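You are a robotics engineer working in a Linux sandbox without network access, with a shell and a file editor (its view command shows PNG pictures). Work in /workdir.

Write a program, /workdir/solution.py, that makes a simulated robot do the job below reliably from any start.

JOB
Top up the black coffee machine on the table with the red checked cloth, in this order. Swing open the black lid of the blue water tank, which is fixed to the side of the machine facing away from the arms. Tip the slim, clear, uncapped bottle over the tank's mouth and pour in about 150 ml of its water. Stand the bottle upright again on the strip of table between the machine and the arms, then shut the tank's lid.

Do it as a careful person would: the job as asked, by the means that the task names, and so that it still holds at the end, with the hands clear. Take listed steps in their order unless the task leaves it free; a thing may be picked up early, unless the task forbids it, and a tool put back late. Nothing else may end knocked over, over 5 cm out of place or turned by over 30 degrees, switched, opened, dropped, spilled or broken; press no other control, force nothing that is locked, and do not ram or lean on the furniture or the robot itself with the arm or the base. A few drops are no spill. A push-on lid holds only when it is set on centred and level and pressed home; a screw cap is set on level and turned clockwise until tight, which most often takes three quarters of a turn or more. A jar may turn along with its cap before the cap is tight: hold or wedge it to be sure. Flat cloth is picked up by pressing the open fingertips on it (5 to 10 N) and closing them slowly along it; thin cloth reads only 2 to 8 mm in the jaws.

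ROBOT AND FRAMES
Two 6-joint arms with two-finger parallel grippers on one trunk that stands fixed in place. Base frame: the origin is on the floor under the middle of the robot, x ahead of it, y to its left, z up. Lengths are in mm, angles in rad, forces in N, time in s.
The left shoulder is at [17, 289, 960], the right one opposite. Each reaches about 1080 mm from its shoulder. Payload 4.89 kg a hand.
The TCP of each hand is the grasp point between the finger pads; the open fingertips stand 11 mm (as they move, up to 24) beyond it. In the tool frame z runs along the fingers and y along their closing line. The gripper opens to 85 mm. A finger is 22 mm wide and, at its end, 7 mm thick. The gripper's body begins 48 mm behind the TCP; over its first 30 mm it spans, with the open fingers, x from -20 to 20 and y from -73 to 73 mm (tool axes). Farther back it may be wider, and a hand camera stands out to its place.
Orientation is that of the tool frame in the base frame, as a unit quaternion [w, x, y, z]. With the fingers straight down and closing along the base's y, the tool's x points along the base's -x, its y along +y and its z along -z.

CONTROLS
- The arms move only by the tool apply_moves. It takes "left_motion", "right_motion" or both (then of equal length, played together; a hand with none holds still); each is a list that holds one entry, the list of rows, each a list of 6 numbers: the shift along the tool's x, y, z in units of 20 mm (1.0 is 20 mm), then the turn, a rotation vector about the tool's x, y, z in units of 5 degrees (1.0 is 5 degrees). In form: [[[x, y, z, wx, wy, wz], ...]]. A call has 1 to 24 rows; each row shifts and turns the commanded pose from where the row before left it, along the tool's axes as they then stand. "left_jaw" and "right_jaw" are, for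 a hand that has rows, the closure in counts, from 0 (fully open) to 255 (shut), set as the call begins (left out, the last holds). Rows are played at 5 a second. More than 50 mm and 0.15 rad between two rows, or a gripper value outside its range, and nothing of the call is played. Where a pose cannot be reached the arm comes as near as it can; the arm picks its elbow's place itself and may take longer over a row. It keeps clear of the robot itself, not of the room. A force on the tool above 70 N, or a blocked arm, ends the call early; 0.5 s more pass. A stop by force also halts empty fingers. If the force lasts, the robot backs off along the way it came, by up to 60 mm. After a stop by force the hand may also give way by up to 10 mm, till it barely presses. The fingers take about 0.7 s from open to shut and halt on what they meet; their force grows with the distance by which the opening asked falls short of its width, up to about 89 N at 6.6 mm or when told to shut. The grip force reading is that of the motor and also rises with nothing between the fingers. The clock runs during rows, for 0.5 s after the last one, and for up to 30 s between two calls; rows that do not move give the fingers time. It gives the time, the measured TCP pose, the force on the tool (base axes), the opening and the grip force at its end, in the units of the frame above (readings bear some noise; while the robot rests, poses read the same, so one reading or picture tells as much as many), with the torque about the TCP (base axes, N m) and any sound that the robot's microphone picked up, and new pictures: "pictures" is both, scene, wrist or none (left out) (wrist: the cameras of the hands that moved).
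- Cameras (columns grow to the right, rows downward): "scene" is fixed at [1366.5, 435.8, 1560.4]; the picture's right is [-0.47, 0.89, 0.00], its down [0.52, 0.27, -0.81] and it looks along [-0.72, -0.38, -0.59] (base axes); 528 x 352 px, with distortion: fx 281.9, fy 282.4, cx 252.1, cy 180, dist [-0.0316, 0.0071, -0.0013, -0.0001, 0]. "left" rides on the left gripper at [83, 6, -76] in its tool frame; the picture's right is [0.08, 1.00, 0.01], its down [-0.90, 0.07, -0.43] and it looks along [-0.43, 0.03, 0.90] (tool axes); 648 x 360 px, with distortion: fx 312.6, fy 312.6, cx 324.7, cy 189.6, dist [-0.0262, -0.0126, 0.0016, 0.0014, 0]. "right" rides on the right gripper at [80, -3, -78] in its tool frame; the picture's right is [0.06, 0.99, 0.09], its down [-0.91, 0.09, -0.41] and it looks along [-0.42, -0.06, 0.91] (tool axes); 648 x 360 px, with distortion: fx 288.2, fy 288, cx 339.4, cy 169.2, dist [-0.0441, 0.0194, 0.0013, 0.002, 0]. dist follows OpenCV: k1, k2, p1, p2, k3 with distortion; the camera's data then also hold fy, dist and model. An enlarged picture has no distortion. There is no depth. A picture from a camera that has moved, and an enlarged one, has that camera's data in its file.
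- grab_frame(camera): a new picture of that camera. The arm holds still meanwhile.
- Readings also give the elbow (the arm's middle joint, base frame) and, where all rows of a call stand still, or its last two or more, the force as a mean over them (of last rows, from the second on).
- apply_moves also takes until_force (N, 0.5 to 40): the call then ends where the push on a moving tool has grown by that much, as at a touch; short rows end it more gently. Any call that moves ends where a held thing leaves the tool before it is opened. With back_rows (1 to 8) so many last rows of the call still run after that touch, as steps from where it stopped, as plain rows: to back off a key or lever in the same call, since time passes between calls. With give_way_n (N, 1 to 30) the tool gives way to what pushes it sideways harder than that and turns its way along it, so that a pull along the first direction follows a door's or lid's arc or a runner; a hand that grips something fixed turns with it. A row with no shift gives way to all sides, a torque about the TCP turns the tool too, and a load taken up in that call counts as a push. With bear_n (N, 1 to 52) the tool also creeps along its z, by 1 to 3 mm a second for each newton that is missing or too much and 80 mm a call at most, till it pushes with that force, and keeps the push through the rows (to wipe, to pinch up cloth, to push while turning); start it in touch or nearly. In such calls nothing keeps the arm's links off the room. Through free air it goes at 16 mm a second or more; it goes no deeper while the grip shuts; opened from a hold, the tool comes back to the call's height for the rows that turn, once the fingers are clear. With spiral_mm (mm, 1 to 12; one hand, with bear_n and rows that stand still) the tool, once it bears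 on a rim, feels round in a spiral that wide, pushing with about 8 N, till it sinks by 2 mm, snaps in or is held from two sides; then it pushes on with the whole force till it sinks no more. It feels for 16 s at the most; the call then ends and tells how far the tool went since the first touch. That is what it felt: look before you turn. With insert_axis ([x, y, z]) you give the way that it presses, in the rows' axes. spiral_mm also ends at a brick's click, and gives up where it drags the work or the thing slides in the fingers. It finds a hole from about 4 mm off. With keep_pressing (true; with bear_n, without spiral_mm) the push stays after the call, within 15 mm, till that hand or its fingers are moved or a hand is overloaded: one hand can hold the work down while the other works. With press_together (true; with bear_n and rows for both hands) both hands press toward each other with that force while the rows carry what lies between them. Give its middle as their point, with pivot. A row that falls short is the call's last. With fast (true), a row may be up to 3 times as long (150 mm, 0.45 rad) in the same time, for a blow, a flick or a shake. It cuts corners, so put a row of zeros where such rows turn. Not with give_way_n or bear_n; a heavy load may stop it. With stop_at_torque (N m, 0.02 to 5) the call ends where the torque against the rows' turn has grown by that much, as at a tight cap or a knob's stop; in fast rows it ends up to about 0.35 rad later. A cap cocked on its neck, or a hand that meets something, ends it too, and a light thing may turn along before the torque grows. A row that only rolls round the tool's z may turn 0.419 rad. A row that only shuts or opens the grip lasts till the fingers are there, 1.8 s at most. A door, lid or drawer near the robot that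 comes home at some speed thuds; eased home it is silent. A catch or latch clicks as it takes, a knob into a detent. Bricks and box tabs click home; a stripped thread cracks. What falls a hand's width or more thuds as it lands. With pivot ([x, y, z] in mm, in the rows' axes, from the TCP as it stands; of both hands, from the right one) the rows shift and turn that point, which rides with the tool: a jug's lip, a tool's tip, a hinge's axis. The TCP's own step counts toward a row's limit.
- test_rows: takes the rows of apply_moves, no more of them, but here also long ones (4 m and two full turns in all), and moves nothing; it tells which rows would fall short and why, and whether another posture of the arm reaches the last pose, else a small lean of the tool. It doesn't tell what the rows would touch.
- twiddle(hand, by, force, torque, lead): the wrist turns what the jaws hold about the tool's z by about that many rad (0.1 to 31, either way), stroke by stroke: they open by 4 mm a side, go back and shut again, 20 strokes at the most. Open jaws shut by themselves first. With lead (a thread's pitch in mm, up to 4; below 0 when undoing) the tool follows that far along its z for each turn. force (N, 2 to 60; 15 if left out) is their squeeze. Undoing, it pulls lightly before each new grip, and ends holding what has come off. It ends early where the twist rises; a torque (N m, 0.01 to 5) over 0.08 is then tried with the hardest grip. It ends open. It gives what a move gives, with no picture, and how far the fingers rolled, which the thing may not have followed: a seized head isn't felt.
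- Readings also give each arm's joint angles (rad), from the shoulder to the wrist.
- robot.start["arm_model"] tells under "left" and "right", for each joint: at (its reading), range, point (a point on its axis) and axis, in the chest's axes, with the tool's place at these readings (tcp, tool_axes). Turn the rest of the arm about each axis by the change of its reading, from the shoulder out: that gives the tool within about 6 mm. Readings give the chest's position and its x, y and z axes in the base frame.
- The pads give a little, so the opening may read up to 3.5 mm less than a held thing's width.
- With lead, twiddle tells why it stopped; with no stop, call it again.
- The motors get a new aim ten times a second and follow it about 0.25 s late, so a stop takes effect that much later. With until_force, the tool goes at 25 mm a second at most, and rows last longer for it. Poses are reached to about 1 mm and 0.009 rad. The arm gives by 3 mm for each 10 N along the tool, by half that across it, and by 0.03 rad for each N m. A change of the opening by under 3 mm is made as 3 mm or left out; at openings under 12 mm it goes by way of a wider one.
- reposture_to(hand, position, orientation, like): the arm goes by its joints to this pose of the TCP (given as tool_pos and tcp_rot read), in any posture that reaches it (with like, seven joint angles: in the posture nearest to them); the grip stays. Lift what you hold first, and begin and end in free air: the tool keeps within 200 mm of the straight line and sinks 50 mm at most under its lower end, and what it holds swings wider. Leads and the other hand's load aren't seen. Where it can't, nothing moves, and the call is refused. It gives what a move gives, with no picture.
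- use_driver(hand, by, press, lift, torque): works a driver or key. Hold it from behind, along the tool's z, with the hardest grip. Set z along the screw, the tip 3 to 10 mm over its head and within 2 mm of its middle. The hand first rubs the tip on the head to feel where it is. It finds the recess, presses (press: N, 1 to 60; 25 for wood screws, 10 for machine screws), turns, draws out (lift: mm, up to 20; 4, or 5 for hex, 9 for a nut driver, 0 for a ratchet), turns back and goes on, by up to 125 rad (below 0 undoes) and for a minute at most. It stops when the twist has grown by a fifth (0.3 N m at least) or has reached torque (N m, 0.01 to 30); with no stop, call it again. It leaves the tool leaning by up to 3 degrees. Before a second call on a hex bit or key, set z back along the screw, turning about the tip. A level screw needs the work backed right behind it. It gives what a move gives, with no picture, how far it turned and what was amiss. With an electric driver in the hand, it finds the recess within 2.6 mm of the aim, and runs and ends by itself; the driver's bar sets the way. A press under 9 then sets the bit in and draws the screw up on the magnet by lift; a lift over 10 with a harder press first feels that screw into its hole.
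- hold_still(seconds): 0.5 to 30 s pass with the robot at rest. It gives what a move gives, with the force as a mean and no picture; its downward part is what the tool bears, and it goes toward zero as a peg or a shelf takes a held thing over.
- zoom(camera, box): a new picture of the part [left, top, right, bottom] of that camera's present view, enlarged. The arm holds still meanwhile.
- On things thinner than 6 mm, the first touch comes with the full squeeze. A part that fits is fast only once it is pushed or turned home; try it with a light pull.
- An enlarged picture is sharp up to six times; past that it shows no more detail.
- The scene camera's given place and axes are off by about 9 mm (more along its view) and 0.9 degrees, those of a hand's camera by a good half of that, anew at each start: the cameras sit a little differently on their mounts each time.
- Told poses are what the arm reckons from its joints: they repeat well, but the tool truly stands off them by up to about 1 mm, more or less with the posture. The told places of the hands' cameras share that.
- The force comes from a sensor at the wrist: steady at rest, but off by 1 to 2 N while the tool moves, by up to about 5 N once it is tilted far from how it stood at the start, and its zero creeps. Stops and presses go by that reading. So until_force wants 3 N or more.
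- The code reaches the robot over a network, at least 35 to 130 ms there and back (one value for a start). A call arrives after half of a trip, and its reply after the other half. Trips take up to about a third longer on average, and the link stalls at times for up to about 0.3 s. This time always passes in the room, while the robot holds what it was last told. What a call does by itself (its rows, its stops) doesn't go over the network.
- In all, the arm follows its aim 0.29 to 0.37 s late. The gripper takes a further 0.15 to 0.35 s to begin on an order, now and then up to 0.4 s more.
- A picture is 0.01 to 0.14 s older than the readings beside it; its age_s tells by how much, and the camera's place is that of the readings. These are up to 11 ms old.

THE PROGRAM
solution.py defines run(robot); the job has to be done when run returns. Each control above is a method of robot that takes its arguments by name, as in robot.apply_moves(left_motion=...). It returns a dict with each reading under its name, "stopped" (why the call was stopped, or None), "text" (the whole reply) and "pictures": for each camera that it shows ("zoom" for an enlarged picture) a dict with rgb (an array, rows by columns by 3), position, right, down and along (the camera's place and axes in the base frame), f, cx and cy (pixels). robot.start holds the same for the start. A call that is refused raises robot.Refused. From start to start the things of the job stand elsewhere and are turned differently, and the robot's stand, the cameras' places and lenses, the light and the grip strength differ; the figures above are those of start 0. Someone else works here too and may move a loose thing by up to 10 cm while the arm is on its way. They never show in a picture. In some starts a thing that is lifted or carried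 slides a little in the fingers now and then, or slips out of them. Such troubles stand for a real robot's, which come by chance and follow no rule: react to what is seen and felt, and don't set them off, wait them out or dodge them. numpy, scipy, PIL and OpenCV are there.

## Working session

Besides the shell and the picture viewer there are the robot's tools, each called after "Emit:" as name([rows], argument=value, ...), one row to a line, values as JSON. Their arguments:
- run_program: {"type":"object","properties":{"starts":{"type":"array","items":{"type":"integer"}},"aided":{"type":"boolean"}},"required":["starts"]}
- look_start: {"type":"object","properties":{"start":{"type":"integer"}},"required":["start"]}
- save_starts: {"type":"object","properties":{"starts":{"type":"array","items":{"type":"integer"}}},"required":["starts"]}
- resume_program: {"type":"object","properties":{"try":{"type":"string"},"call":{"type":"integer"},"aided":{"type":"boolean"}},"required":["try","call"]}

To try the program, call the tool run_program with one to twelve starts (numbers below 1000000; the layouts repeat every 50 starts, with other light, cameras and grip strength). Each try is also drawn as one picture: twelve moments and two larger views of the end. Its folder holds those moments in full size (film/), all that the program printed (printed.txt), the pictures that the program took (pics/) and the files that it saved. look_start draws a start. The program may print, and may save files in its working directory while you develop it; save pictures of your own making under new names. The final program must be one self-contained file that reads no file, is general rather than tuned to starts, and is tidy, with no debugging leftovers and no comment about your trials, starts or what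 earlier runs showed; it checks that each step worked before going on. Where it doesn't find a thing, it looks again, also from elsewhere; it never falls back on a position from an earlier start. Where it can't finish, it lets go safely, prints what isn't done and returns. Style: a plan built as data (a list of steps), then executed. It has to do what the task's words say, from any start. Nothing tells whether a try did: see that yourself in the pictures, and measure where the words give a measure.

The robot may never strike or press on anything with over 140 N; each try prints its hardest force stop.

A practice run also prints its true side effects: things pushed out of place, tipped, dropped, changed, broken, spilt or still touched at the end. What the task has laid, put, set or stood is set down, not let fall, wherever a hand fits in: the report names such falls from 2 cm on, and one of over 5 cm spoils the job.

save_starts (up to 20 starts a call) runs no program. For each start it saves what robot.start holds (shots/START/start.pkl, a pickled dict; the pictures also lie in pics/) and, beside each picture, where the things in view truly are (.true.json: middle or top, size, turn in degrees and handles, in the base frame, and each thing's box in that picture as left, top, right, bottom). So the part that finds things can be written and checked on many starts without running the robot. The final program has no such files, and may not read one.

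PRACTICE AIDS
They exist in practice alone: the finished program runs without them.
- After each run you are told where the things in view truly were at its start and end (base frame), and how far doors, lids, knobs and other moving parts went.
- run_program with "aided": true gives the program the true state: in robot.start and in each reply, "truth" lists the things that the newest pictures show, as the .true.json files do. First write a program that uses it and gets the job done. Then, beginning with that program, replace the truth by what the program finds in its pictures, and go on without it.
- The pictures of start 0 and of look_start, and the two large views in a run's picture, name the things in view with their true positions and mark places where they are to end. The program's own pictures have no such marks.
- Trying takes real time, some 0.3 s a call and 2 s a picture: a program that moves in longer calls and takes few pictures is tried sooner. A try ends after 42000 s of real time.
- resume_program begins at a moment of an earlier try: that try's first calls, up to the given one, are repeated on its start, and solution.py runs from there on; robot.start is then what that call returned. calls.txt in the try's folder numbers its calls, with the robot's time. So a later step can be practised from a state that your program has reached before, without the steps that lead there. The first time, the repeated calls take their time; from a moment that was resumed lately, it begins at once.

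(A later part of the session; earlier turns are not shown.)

```bash
cd /workdir && cat > runs/041.txt <<'EOF'
40 696 -161 706 -187 832 -86 718 -142
41 387 218 388 208 376 18 725 87
42 352 237 341 251 335 84 723 87
43 296 118 276 130 270 -36 719 89
44 302 267 324 278 324 85 721 89
45 319 200 342 196 326 5 722 85
46 592 -242 622 -231 810 -236 721 177
47 396 138 354 143 353 33 712 88
48 391 215 325 174 327 63 716 88
49 680 -252 699 -241 860 -138 716 -148
EOF
cat dev/v_all.py; echo ------; cat dev/v_zoom.py; echo -----; cat dev/plain.py; echo ----; cat dev/v_stand.py; ls runs/041_start48; cat runs/041_start48/printed.txt; nproc
```

```text
"""python v_all.py RUN START [OUT]: every gauging of an unaided try, re-measured."""
import sys;RUN,start,out=sys.argv[1],sys.argv[2],sys.argv[3:];sys.argv[1:]=[RUN,'x']
exec(open('v_zoom.py').read().split('rows=[]')[0])
s,bx,by,ex,ey,tx,ty,tz,yaw=[list(map(int,l.split())) for l in open(f'../runs/{RUN}.txt') if l.split()[0]==start][0]
P=pics(f'{RUN}_start{s}');P=P[max(i for i,x in enumerate(P) if x[1]=='scene'):]
mo={c:np.zeros(6) for c in('scene','left','right')};V=[View(c,p,mo) for n,c,p in P[:11]];m,w=fit_machine(V[:3],true_machine([tx,ty,tz],yaw),12);m,w=fit_machine(V,m)
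class Rb:start=start_of(s)
I=[i for i,x in enumerate(P) if x[1]=='zoom'];ims=[];g=None;curves=[]
for k in range(0,len(I),3):
    hand=P[I[k]-1][1];eye=np.linalg.inv(Hands(Rb).pose(hand))@View(hand,Rb.start['pictures'][hand],mo).told;S=[]
    for i in I[k:k+3]:
        a,b=View(hand,P[i-1][2],mo),View(OTHER[hand],P[i][2],mo);S+=[(x,a.told@np.linalg.inv(eye)) for x in(a,b)]
    if g is None:
        G=(shift(0,0,np.arange(0,30,1.5))[:,None]@side_grips()).reshape(-1,4,4);g=G[np.mean([outline_match(v,t@np.linalg.inv(G),m) for v,t in S],0).argmax()]
    me,g,PP=see_grip(Room(m),hand,S,g)
    w=np.reshape([water_match(v,p,place_balls(t,hand_balls(HELD_WIDTH))) for (v,t),p in zip(S,PP)],(3,2,-1)).mean(0);curves.append(w)
    print(s,k//3,'%.2f z%.0f p%.0f'%(me,g[2,3],np.arcsin(-g[2,2])/DEG),'own',pk(w[0],25),'other',pk(w[1],25),flush=True)
    ims.append(np.vstack([show(S[j][0],PP[j],float(pk(w[1],25)[:3]),str(k//3)) for j in(1,5)]))
np.save(f'/tmp/curves_{s}.npy',curves)
if out:cv2.imwrite(out[0],np.hstack(ims))
------
"""Upright, contrast-stretched zoom views before and after the pour, with dotted lines at the best volume and +-30 ml."""
from plain import *
from g2 import pk
def show(v,P,vol,tag):
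    c=carry(P,[0,0,55]);e=v.pose[:3,3];al=(c-e)/np.linalg.norm(c-e);r=np.cross(al,Z);r/=np.linalg.norm(r);u=np.cross(r,al);k=2.4;W,H=370,290
    a,b=np.meshgrid((np.arange(W)-W/2)/k,(H/2-np.arange(H))/k)
    im=np.nan_to_num(sample(v.rgb,v.pixels(c+a[...,None]*r+b[...,None]*u))).mean(-1);mid=im[H//2-70:H//2+70,W//2-70:W//2+70];lo,hi=np.percentile(mid,[1,92])
    im=cv2.cvtColor(((im-lo)/(hi-lo)*170+40).clip(0,255).astype(np.uint8),cv2.COLOR_GRAY2BGR)
    L=np.arange(-40,140,.25);VV=water_volume(np.arccos(P[2,2]),L)
    for dv,col in(-30,(255,120,0)),(0,(0,255,0)),(30,(0,0,255)):
        lev=np.interp(vol+dv,VV,L)+P[2,3];ring=carry(P,36.2*radial(np.arange(0,6.28,.26)));h=(lev-ring[:,2])/P[2,2]
        for p in (ring+h[:,None]*P[:3,2])[h>4]:
            q=(p-e)*np.linalg.norm(c-e)/((p-e)@al);cv2.circle(im,(int(round(q@r*k+W/2)),int(round(H/2-q@u*k))),1,col,-1)
    cv2.putText(im,f'{tag} {vol:.0f}',(2,16),0,.55,(0,255,255),2);return im
rows=[]
for line in open(f'../runs/{sys.argv[1]}.txt'):
    s,bx,by,ex,ey,tx,ty,tz,yaw=map(int,line.split())
    if str(s) not in sys.argv[3:]:continue
    d=f'{sys.argv[1]}_start{s}';P=pics(d);k=max(i for i,x in enumerate(P) if x[1]=='scene');P=P[k:]
    mo={c:np.zeros(6) for c in('scene','left','right')};M=true_machine([tx,ty,tz],yaw)
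    V=[View(c,p,mo) for n,c,p in P[:11]];m,w=fit_machine(V[:3],M,12);m,w=fit_machine(V,m)
    class Rb:start=start_of(s)
    I=[i for i,x in enumerate(P) if x[1]=='zoom'];ims=[];vols=[]
    for part in I[:3],I[-3:]:
        hand=P[part[0]-1][1];eye=np.linalg.inv(Hands(Rb).pose(hand))@View(hand,Rb.start['pictures'][hand],mo).told;S=[]
        for i in part:
            a,b=View(hand,P[i-1][2],mo),View(OTHER[hand],P[i][2],mo);S+=[(x,a.told@np.linalg.inv(eye)) for x in(a,b)]
        G=side_grips();G=(shift(0,0,np.arange(0,30,1.5))[:,None]@G).reshape(-1,4,4)
        g=G[np.mean([outline_match(v,t@np.linalg.inv(G),m) for v,t in S],0).argmax()];me,g,PP=see_grip(Room(m),hand,S,g)
        w=np.mean([water_match(v,p,place_balls(t,hand_balls(HELD_WIDTH))) for (v,t),p in list(zip(S,PP))[1::2]],0)
        vols.append(float(pk(w,25)[:3]));ims+=[show(S[j][0],PP[j],vols[-1],str(s)) for j in(1,5)]
    print(s,vols,vols[0]-vols[1],'%.2f'%me,flush=True);rows.append(np.hstack(ims))
cv2.imwrite(sys.argv[2],np.vstack(rows))
-----
from lib import *
import json,os,re
from PIL import Image
def pics(d):
    out=[]
    for f in sorted(glob.glob(f'/workdir/runs/{d}/pics/*.png')):
        n,c=os.path.basename(f)[:-4].split('_');p=json.load(open(f[:-3]+'json'));p['rgb']=np.array(Image.open(f).convert('RGB'));out.append((int(n),c,p))
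    return [x for x in out if x[0]>=6]
def true_machine(table,yaw):
    return shift(*table)@turn(2,(yaw+180)*DEG)@shift(5,317,347.5)
----
from t_gauge import *
ims=[]
for s in sys.argv[1:]:
    d='../runs/'+s;m,mo=pickle.load(open(d+'/cal.pk','rb'))
    F=sorted(glob.glob(d+'/0*bottle*.pkl'));F=F[:4]+F[-1:]
    for f in F:
        r=pickle.load(open(f,'rb'));v=View(r['camera'],r['picture'],mo);P=Room(m).standing(true_spot(r,m));e=carry(np.linalg.inv(P),v.pose[:3,3]);b=np.arctan2(e[1],e[0])
        a,z=np.meshgrid(np.linspace(-44,44,300),np.linspace(125,-5,440));x=np.sqrt(np.maximum(36.2**2-a**2,0))
        im=np.nan_to_num(sample(v.rgb,v.pixels(carry(P@turn(2,b),np.stack([x,a,z],-1)))))[...,::-1].copy();im=((im-np.percentile(im,2))/(np.percentile(im,98)-np.percentile(im,2))*255).clip(0,255).astype(np.uint8)
        L=np.arange(0,130,.1);V=water_volume(0,L)
        for k in range(50,351,50):y=int((125-np.interp(k,V,L))/130*440);cv2.line(im,(145,y),(155,y),(0,255,0));cv2.putText(im,str(k),(158,y+3),0,.35,(0,255,0))
        cv2.putText(im,'%s d%.0f z%.0f'%(s[-3:],np.hypot(*e[:2]),e[2]),(2,14),0,.5,(0,255,255));ims.append(im)
tile(ims,5,'/tmp/a.png')
calls.txt
film
film.png
pics
printed.txt
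solution.py
Poured 167 ml.
The job is done.
2
```

```bash
cd /workdir && sed -n 1,420p solution.py
```

```text
"""Top up the coffee machine: open the tank, pour 150 ml, stand the bottle back, shut the tank.

Lengths are in mm, angles in rad, forces in N, volumes in ml.
Machine frame: the origin lies on the lid's hinge, x runs along the hinge toward the machine's
back, y points from the machine toward the tank, z is up.
Bottle frame: the origin is the middle of its foot, z runs toward its mouth.
"""
import itertools
from dataclasses import dataclass, replace
from functools import partial

import cv2
import numpy as np
from scipy import ndimage, optimize
from scipy.sparse.csgraph import dijkstra
from scipy.spatial.transform import Rotation

DEG = np.pi / 180
Z = np.array([0.0, 0.0, 1.0])


class Failed(Exception):
    """A step could not be done."""


# ---------------------------------------------------------------- geometry

def turn(axis, angle):
    """Pose(s) turned about the coordinate axis 0, 1 or 2."""
    angle = np.asarray(angle, float)
    pose = np.zeros(angle.shape + (4, 4))
    i, j = (axis + 1) % 3, (axis + 2) % 3
    pose[..., axis, axis] = pose[..., 3, 3] = 1
    pose[..., i, i] = pose[..., j, j] = np.cos(angle)
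    pose[..., j, i] = np.sin(angle)
    pose[..., i, j] = -np.sin(angle)
    return pose


def shift(x, y, z):
    """Pose(s) shifted along the axes."""
    offset = np.stack(np.broadcast_arrays(x, y, z), -1)
    pose = np.tile(np.eye(4), offset.shape[:-1] + (1, 1))
    pose[..., :3, 3] = offset
    return pose


def make_pose(position, axes):
    pose = np.eye(4)
    pose[:3, :3], pose[:3, 3] = axes, position
    return pose


def twist(vector):
    """The pose of a shift and a rotation vector."""
    return make_pose(vector[:3], Rotation.from_rotvec(vector[3:]).as_matrix())


def step_between(a, b):
    """Shift and rotation vector that lead from pose(s) a to b, in a's axes."""
    step = np.linalg.inv(a) @ b
    return np.concatenate([step[..., :3, 3], Rotation.from_matrix(step[..., :3, :3]).as_rotvec()], -1)


def carry(pose, points):
    """Points of a frame as its parent frame sees them, for one pose of it or for each of many."""
    origin = pose[..., None, :3, 3] if pose.ndim > 2 else pose[:3, 3]
    return np.asarray(points) @ np.swapaxes(pose[..., :3, :3], -1, -2) + origin


def straight(a, b, mm=30.0, rad=0.1):
    """Poses on the straight way from a (left out) to b."""
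    step = step_between(a, b)
    count = int(np.ceil(max(np.linalg.norm(step[:3]) / mm, np.linalg.norm(step[3:]) / rad, 1)))
    return np.array([a @ twist(step * k / count) for k in range(1, count + 1)])


def grid(*axes):
    """All combinations of the axes' values, one to a row."""
    return np.array(list(itertools.product(*axes)), float)


# ---------------------------------------------------------------- the arms

SIDES = {"left": 1, "right": -1}
OTHER = {"left": "right", "right": "left"}
UPPER_ARM, FOREARM, WRIST_SIDE, WRIST_LINK, HAND_LENGTH = 425.0, 392.0, 134.0, 100.0, 242.0
JOINT_LOW = np.array([-2.967, -1.658, 0.035, -1.152, -2.967, -3.054])
JOINT_HIGH = np.array([2.967, 1.955, 2.862, 4.765, 2.967, 3.054])
FINGERS_DOWN = turn(1, np.pi)
OPEN = 85.0


def shoulder(hand):
    return np.array([60.0, 420.0 * SIDES[hand], 960.0])


def arm_links(hand, joints):
    """Frames of the upper arm, forearm, wrist and tool."""
    s, q = SIDES[hand], np.moveaxis(np.asarray(joints), -1, 0)
    upper = shift(*shoulder(hand)) @ turn(2, -s * q[0]) @ turn(1, q[1])
    fore = upper @ shift(0, 0, UPPER_ARM) @ turn(1, q[2])
    wrist = fore @ shift(0, -s * WRIST_SIDE, FOREARM) @ turn(1, -q[3])
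    tool = (wrist @ shift(WRIST_LINK, 0, 0) @ turn(0, s * (q[4] - np.pi / 2)) @ turn(2, s * q[5])
            @ (FINGERS_DOWN @ shift(0, 0, HAND_LENGTH)))
    return upper, fore, wrist, tool


def tool_pose(hand, joints):
    return arm_links(hand, joints)[3]


def solve_arm(hand, pose):
    """Joint angles for tool pose(s), with the elbow up and the wrist unflipped; NaN out of reach."""
    s = SIDES[hand]
    wrist = pose[..., :3, 3] - HAND_LENGTH * pose[..., :3, 2] - shoulder(hand)
    radius = np.hypot(wrist[..., 0], wrist[..., 1])
    with np.errstate(invalid="ignore"):
        heading = np.arctan2(wrist[..., 1], wrist[..., 0]) + s * np.arcsin(WRIST_SIDE / radius)
        rest = turn(2, -heading) @ pose @ FINGERS_DOWN
        bend = np.arcsin(np.clip(-rest[..., 1, 2], -1, 1))
        pitch = np.arctan2(rest[..., 0, 2], rest[..., 2, 2])
        rest = turn(0, -bend) @ turn(1, -pitch) @ rest
        out = np.sqrt(radius ** 2 - WRIST_SIDE ** 2) - WRIST_LINK * np.cos(pitch)
        up = wrist[..., 2] + WRIST_LINK * np.sin(pitch)
        elbow = np.arccos((out ** 2 + up ** 2 - UPPER_ARM ** 2 - FOREARM ** 2) / (2 * UPPER_ARM * FOREARM))
    lean = np.arctan2(out, up) - np.arctan2(FOREARM * np.sin(elbow), UPPER_ARM + FOREARM * np.cos(elbow))
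    nod = (lean + elbow - pitch + 1.335) % (2 * np.pi) - 1.335
    roll = s * np.arctan2(rest[..., 1, 0], rest[..., 0, 0])
    return np.stack([-s * heading, lean, elbow, nod, s * bend + np.pi / 2, roll], -1)


def joint_room(joints):
    """How far the joints stay from their limits and from the arm's singular postures."""
    _, lean, elbow, nod, bend, _ = np.moveaxis(joints, -1, 0)
    out = UPPER_ARM * np.sin(lean) + FOREARM * np.sin(lean + elbow) + WRIST_LINK * np.cos(lean + elbow - nod)
    room = np.minimum(joints - JOINT_LOW, JOINT_HIGH - joints).min(-1) - 0.03
    return np.nan_to_num(np.minimum.reduce([room, elbow - 0.2, bend - 0.17, (out - 120) / 400]), nan=-1.0)


def ball_chain(a, b, radius, count):
    return np.c_[np.linspace(a, b, count), np.full(count, float(radius))]


def hand_balls(width, pads=True):
    """Balls (x, y, z, radius) that cover a hand at this opening, in its tool frame."""
    y = width / 2 + 8
    swing = np.arcsin((y - 13) / 57)
    z = 57 * np.cos(swing) - 77.5
    knuckle = np.array([31 + 32 * np.cos(0.6 - swing), 32 * np.sin(0.6 - swing) - 83.5])
    quarter = [[12, y, z - 1, 9], [5, y + 16, z - 5, 11], [12, y / 2 + 6, z / 2 - 39, 11]]
    if pads:
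        quarter += [[6, y - 4, z + 40, 6.5], [6, y - 4, z + 22, 7]]
    half = np.vstack([quarter, np.multiply(quarter, [-1, 1, 1, 1]),
                      [[0, *knuckle, 15], [0, *(knuckle + [y + 16, z - 5]) / 2, 15], [0, 20, -86, 26]]])
    middle = [[0, 0, -112, 42], [0, 0, -145, 42], [0, 0, -178, 42], [0, 0, -210, 42],
              [84, 0, -88, 25], [55, 0, -105, 16], [-42, 0, -82, 21], [-42, 0, -104, 21]]
    return np.vstack([half, half * [1, -1, 1, 1], middle])


def place_balls(frames, balls):
    centres = carry(frames, balls[:, :3])
    return np.concatenate([centres, np.broadcast_to(balls[:, 3:], centres.shape[:-1] + (1,))], -1)


def arm_balls(hand, joints, tool_balls):
    """Balls of the base frame that cover the upper arm, forearm, wrist and tool, and the first two's thick ends."""
    s = SIDES[hand]
    upper = np.vstack([ball_chain([0, 0, 0], [0, -s * 150, 0], 68, 3),
                       ball_chain([0, -s * 138, 70], [0, -s * 138, 355], 50, 6),
                       ball_chain([0, -s * 150, UPPER_ARM], [0, -s * 10, UPPER_ARM], 66, 3)])
    fore = ball_chain([0, -s * 7, 70], [0, -s * 7, FOREARM - 55], 44, 6)
    wrist = np.vstack([ball_chain([0, s * 145, 0], [0, s * 45, 0], 48, 3), ball_chain([-15, 0, 0], [100, 0, 0], 50, 3)])
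    elbow = grid([0], [-s * 165], [UPPER_ARM], [85])
    cuff = np.vstack([grid([0], [s * 3], [325, 362], [57]), grid([-13, 13], [-s * 10, s * 16], [405], [44])])
    frames = arm_links(hand, joints)
    return [place_balls(f, b) for f, b in zip(frames + frames[:2], (upper, fore, wrist, tool_balls, elbow, cuff))]


def ball_gap(a, b):
    """Least gap between two sets of balls."""
    squares = ((a[..., :3] ** 2).sum(-1)[..., :, None] + (b[..., :3] ** 2).sum(-1)[..., None, :]
               - 2 * a[..., :3] @ np.swapaxes(b[..., :3], -1, -2))
    return (np.sqrt(np.abs(squares)) - a[..., :, None, 3] - b[..., None, :, 3]).min((-1, -2))


def box_gap(balls, boxes):
    """Least gap between balls and boxes (x from, to, y from, to, z from, to)."""
    gap = np.inf
    for box in np.asarray(boxes, float):
        outside = np.maximum(np.maximum(box[0::2] - balls[..., :3], balls[..., :3] - box[1::2]), 0)
        gap = np.minimum(gap, (np.sqrt(np.einsum("...i,...i", outside, outside)) - balls[..., 3]).min(-1))
    return gap


def hidden(eyes, points, boxes):
    """Whether boxes lie between eyes and points, all in one frame."""
    ray = points - eyes + 1e-6
    blocked = np.zeros(ray.shape[:-1], bool)
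    for box in np.asarray(boxes, float):
        a, b = (box[0::2] - eyes) / ray, (box[1::2] - eyes) / ray
        blocked |= np.minimum(a, b).max(-1).clip(0) < np.maximum(a, b).min(-1).clip(None, 1)
    return blocked


def screened(eyes, points, balls):
    """Whether balls lie between eyes and points; those right at an eye are the camera's own and don't count."""
    ray = points - eyes
    length = np.linalg.norm(ray, axis=-1)
    blocked = np.zeros(length.shape, bool)
    for *centre, radius in balls:
        along, away = (ray * (centre - eyes)).sum(-1) / length, np.linalg.norm(centre - eyes, axis=-1)
        blocked |= (away ** 2 - along ** 2 < radius ** 2) & (along > 30) & (along < length)
    return blocked


# ---------------------------------------------------------------- the things and the free space

TABLE_Z = -347.5
TABLE_TOP = (-277.0, 273.0, -393.0, 143.0)
STRIP = (-245.0, 235.0, -377.0, -257.0)
TABLE_BOXES = [[-300, 296, -415, 165, -1100, TABLE_Z], [-3000, 3000, -3000, 3000, -1100, TABLE_Z - 250]]
CORD_BOXES = [[138, 200, -110, -55, TABLE_Z, -285], [270, 355, -45, 20, -1100, -330]]
MACHINE_BOXES = [
    [-82, 138, -222, 0, TABLE_Z, 22],        # housing
    [-212, -70, -168, -18, TABLE_Z, -285],   # drip tray
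    [-160, -80, -132, -52, TABLE_Z, -195],   # cup on the tray
    [-185, -70, -142, -42, -160, -28],       # brewing head
    [0, 60, -250, -200, -108, -48],          # power knob
    [-80, 76, -100, -18, 0, 212],            # stacked cups
    [-80, 140, -212, -118, 0, 108],          # cup, sugar and stirrers
]
CLUTTER_HEIGHT = 32.0
MAP_MIDDLE, MAP_REACH, MAP_STEP = shift(0, -125, TABLE_Z), 400.0, 4.0
TANK_BOX = [-56, 120, -5, 112, TABLE_Z, -17]
STAND_BOXES = [[-110, 170, -550, 550, 735, 800], [-80, 25, -40, 40, 0, 1500], [-130, 60, -110, 110, 1450, 1800],
               [-15, 135, 345, 495, 790, 960], [-15, 135, -495, -345, 790, 960],
               [-900, -250, -2e3, 2e3, 0, 3e3], [-900, 2e3, 900, 2e3, 0, 3e3], [-900, 2e3, -2e3, -900, 0, 3e3]]
VAN = turn(2, 53 * DEG)
VAN_BOXES = [
    [-4000, -595, -2700, -735, -1100, 1500],   # body of the van beside the table
    [-600, -40, -1200, -985, -500, 1500],      # its open rear door
    [-4000, -845, -750, -550, 170, 420],       # ledge of its hatch
    [-4000, -1400, -750, 0, 640, 1500],        # awning
]
MOUTH = np.array([32.0, 53.0, -17.0])
LID_OPEN = 80 * DEG
LID_BOXES = [[-59, 123, 0, 116, -14, 0], [-14, 76, 116, 139, -13, -1]]
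HANDLE_MIDDLE, HANDLE_HALF, HANDLE_RADIUS = np.array([31.0, 133.0, -7.0]), 39.5, 5.5
BOTTLE_HEIGHT, BOTTLE_RADIUS, NECK_RADIUS = 195.0, 39.0, 19.0
BOTTLE_SHAPE = np.array([[0, 33.5], [9, 40.0], [130, 40.0], [175, 20.0], [195, 20.0]])
FACET = 36 * DEG
BOTTLE_BALLS = np.vstack([ball_chain([0, 0, 42], [0, 0, 122], 42, 4), [[0, 0, 158, 29], [0, 0, 182, 23]],
                          [[27 * np.cos(a), 27 * np.sin(a), 13, 14] for a in np.arange(8) * np.pi / 4]])
CLEARANCE, OWN_CLEARANCE = 30.0, 21.0
CARRY_TILT, MOST_TILT = 45 * DEG, 102 * DEG
JOINT_WEIGHTS = np.array([1.6, 1.6, 1.2, 0.7, 0.7, 0.4])
RNG = np.random.default_rng(0)


@dataclass
class Room:
    """What an arm has to keep clear of; other_arm holds that arm's balls as it stands, then as it will."""
    machine: np.ndarray
    lid_angles: tuple = (0.0, 20 * DEG, 40 * DEG)
    bottle: np.ndarray = None
    clutter: np.ndarray = None
    other_arm: tuple = ()

    def standing(self, spot):
        """The pose of a bottle that stands on the table at this spot of the machine frame."""
        return self.machine @ shift(spot[0], spot[1], TABLE_Z)

    def elbow_room(self, spots):
        """Distance from spots of the machine frame to the nearest part of the table not seen bare."""
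        if self.clutter is None:
            return np.zeros(spots.shape[:-1])
        cells = np.clip((spots - MAP_MIDDLE[:2, 3] + MAP_REACH) // MAP_STEP, 0, len(self.clutter) - 1).astype(int)
        return self.clutter[cells[..., 0], cells[..., 1]]

    def hides(self, eyes, points):
        """Whether the machine or the other arm lies between eyes and points of the machine frame."""
        arm = place_balls(np.linalg.inv(self.machine), self.other_arm[0])
        blocked = hidden(eyes, points, MACHINE_BOXES + [TANK_BOX]) | screened(eyes, points, arm[arm[:, 3] > 10])
        for lid in turn(0, -np.array(self.lid_angles)):
            blocked |= hidden(carry(lid, eyes), carry(lid, points), LID_BOXES)
        return blocked

    def gap(self, hand, joints, tool_balls):
        """Least distance from the arm to anything else, for each set of joint angles."""
        upper, fore, wrist, tool, elbow, cuff = arm_balls(hand, joints, tool_balls)
        balls = np.concatenate([upper[..., 5:, :], fore, wrist, tool], -2)
        own = [box_gap(balls, STAND_BOXES), ball_gap(np.concatenate([wrist, tool], -2), upper),
               ball_gap(tool, np.concatenate([fore, wrist[..., :1, :]], -2))]
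        own += [ball_gap(balls, other) for other in self.other_arm]
        gaps = [2 * (np.minimum.reduce(own) - OWN_CLEARANCE)]
        balls = np.concatenate([balls, elbow, cuff], -2)
        if self.bottle is not None:
            gaps.append(ball_gap(balls, place_balls(self.standing(self.bottle), BOTTLE_BALLS[:6])))
        balls[..., :3] = carry(np.linalg.inv(self.machine), balls[..., :3])
        above = np.maximum(balls[..., 2] - TABLE_Z - CLUTTER_HEIGHT, 0)
        gaps.append((np.hypot(self.elbow_room(balls[..., :2]), above) - balls[..., 3]).min(-1))
        gaps.append(box_gap(balls, MACHINE_BOXES + CORD_BOXES + TABLE_BOXES + [TANK_BOX]))
        gaps.append(box_gap(balls @ VAN, VAN_BOXES) - 10)
        gaps += [box_gap(balls @ turn(0, angle), LID_BOXES) for angle in self.lid_angles]
        return np.minimum.reduce(gaps)

    def rate(self, hand, paths, tool_balls):
        """Joint angles along paths of tool poses, with each path's least joint room and least gap."""
        joints = solve_arm(hand, paths)
        room = joint_room(joints).min(-1)
        if paths.shape[1] > 1:
            room[np.abs(np.diff(joints, axis=1)).max((1, 2)) > 0.7] = -1
        gap = np.full(len(paths), -np.inf)
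        reached = np.flatnonzero(room > 0)
        for part in np.array_split(reached, len(reached) // 100 + 1):
            if len(part):
                gap[part] = self.gap(hand, joints[part], tool_balls).min(-1)
        return joints, room, gap

    def route(self, hand, start, goal, tool_balls, grip=None):
        """Joint waypoints from start to goal through free space; a bottle held by grip stays fairly upright."""
        ends = np.array([start, goal])
        least_room = min(0.02, joint_room(ends).min() - 0.005)
        end_gaps = self.gap(hand, ends, tool_balls)
        most_tilt = None if grip is None else max(CARRY_TILT, held_tilt(hand, start, grip)) + 5 * DEG

        def advance(a, b, clearance):
            """The farthest posture that the straight way from a to b reaches."""
            line = np.linspace(a, b, int(np.abs((b - a) * JOINT_WEIGHTS).sum() / 0.05) + 2)
            for first in range(1, len(line), 16):
                joints = line[first:first + 16]
                away = np.linalg.norm((joints[:, None] - ends) * JOINT_WEIGHTS, axis=-1)
                needed = np.minimum(clearance, (end_gaps - 2 + 50 * away ** 2).min(-1))
                free = (self.gap(hand, joints, tool_balls) >= needed) & (joint_room(joints) > least_room)
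                if grip is not None:
                    free &= held_tilt(hand, joints, grip) < most_tilt
                if not free.all():
                    return line[first + np.argmin(free) - 1]
            return b

        for clearance in (CLEARANCE, 0.7 * CLEARANCE, 0.4 * CLEARANCE):
            ways = (connect(start, goal, self.postures(hand, ends, grip), partial(advance, clearance=clearance))
                    for _ in range(3))
            ways = list(itertools.takewhile(bool, ways))
            if ways:
                return min(ways, key=lambda way: np.linalg.norm(np.diff(way, axis=0) * JOINT_WEIGHTS, axis=1).sum())
        raise Failed(f"the {hand} arm finds no free way")

    def postures(self, hand, ends, grip, count=6000):
        """Random postures: around and between two ends, and with the bottle upright anywhere about the machine."""
        share = np.clip(RNG.uniform(-0.5, 1.5, (count, 1)), 0, 1)
        spread = RNG.uniform(0.1, 1.0, (count, 1)) * RNG.normal(size=(count, 6)) / JOINT_WEIGHTS
        joints = ends[0] + share * (ends[1] - ends[0]) + spread
        if grip is not None:
            x, y, z, spin = RNG.uniform([-550, -700, -300, 0], [550, 450, 350, 2 * np.pi], (count, 4)).T
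            joints = np.vstack([joints, solve_arm(hand, self.machine @ shift(x, y, z) @ turn(2, spin) @ grip)])
            joints = joints[held_tilt(hand, joints, grip) < CARRY_TILT]
        return RNG.permutation(joints[joint_room(joints) > 0.05])[:1200]


def held_tilt(hand, joints, grip):
    """How far a bottle that is held by this grip leans at these joint angles."""
    return np.arccos(np.clip(tool_pose(hand, joints)[..., 2, :3] @ grip[2, :3], -1, 1))


def connect(start, goal, targets, advance):
    """Grow a tree of free moves from either end toward the targets till the two meet."""
    def grow(tree, target):
        tips = np.array([branch[-1] for branch in tree])
        branch = tree[np.linalg.norm((tips - target) * JOINT_WEIGHTS, axis=1).argmin()]
        reached = advance(branch[-1], target)
        if reached is not target:
            reached = 0.8 * reached + 0.2 * branch[-1]
        tree.append(branch + [reached])
        return reached

    if advance(start, goal) is goal:
        return [start, goal]
    trees = [[[start]], [[goal]]]
    for k, target in enumerate(targets):
        tip = grow(trees[k % 2], target)
        if grow(trees[1 - k % 2], tip) is tip:
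            return shorten(trees[0][-1] + trees[1][-1][-2::-1], advance)
    return None


def shorten(way, advance):
    """Cut the corners of a way wherever that is free."""
    for _ in range(4):
        dense = [q for a, b in zip(way, way[1:]) for q in np.linspace(a, b, 5)[:-1]] + way[-1:]
        here, way = 0, dense[:1]
        while here < len(dense) - 1:
            here = next(k for k in range(len(dense) - 1, here, -1)
                        if k == here + 1 or advance(dense[here], dense[k]) is dense[k])
            way.insert(0, dense[here])
    return way


# ---------------------------------------------------------------- driving the robot

ROW_UNITS = np.array([20.0] * 3 + [5 * DEG] * 3)
SHUT = 0.0
ABOVE_MIDDLE = 6 * DEG


class Hands:
    """The robot's controls in terms of poses."""

    def __init__(self, robot):
        self.robot = robot
        self.reading = robot.start
        self.aim = {hand: self.pose(hand) for hand in SIDES}

    def pose(self, hand):
        w, x, y, z = self.reading[hand + "_tcp_rot"]
        return make_pose(self.reading[hand + "_tool_pos"], Rotation.from_quat([x, y, z, w]).as_matrix())

    def joints(self, hand):
        return np.delete(np.array(self.reading[hand + "_joint angles"], float), 2)
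```

```bash
cd /workdir/dev && export OMP_NUM_THREADS=1 OPENBLAS_NUM_THREADS=1 && (for s in 48 41 43 45 47; do timeout 280 python v_all.py 041 $s /tmp/v$s.png; done > /tmp/va1.txt 2>&1 &  for s in 40 42 44 46 49; do timeout 280 python v_all.py 041 $s /tmp/v$s.png; done > /tmp/va2.txt 2>&1; wait); cat /tmp/va1.txt /tmp/va2.txt
```

```text
48 0 0.35 z77 p14 own 284(33) other 269(11)
48 1 0.35 z77 p14 own 239(33) other 223(11)
48 2 0.33 z77 p15 own 178(27) other 163(11)
48 3 0.33 z77 p15 own 125(19) other 111(11)
41 0 0.33 z77 p19 own 280(21) other 266(17)
41 1 0.34 z79 p19 own 193(18) other 196(18)
41 2 0.34 z79 p20 own 134(15) other 148(16)
41 3 0.32 z79 p19 own 120(16) other 133(15)
43 0 0.36 z75 p12 own 220(24) other 197(14)
43 1 0.33 z75 p12 own 149(21) other 126(15)
43 2 0.32 z76 p12 own  91(14) other  72(13)
43 3 0.34 z76 p12 own  74(13) other  57(12)
45 0 0.38 z75 p21 own 266(21) other 272(15)
45 1 0.40 z77 p20 own 202(16) other 213(17)
45 2 0.43 z76 p21 own 141(12) other 161(15)
45 3 0.43 z76 p21 own 106(11) other 132(13)
47 0 0.36 z80 p11 own 224(24) other 219(19)
47 1 0.36 z80 p12 own 150(16) other 150(17)
47 2 0.33 z78 p12 own  80( 9) other  77(13)
47 3 0.34 z80 p12 own  50( 5) other  50(11)
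40 0 0.24 z115 p37 own 298(29) other 281(18)
40 1 0.20 z138 p43 own 252(24) other 288(31)
40 2 0.07 z117 p31 own 294(-1) other 319( 3)
40 3 0.28 z77 p20 own 238(24) other 211(13)
40 4 0.31 z77 p21 own 161(28) other 150(11)
40 5 0.32 z78 p20 own 137(26) other 126(10)
42 0 0.30 z75 p18 own 217(26) other 202(11)
42 1 0.32 z75 p18 own 157(22) other 149(11)
42 2 0.30 z75 p19 own  96(16) other  80(11)
42 3 0.30 z76 p19 own  75(15) other  51(10)
44 0 0.34 z78 p19 own 249(28) other 229(14)
44 1 0.33 z78 p19 own 192(26) other 178(17)
44 2 0.34 z78 p19 own 128(19) other 111(14)
44 3 0.33 z78 p19 own 103(17) other  79(13)
46 0 0.39 z90 p25 own 233( 7) other 229(16)
46 1 0.36 z90 p25 own 155(17) other 154(16)
46 2 0.35 z91 p25 own  98(13) other  85(10)
46 3 0.36 z91 p25 own  90(13) other  80( 9)
49 0 0.33 z76 p19 own 235(25) other 210(18)
49 1 0.31 z76 p19 own 168(25) other 127(16)
49 2 0.31 z76 p19 own 109(20) other  91(12)
49 3 0.31 z76 p19 own  87(21) other  66(11)
```

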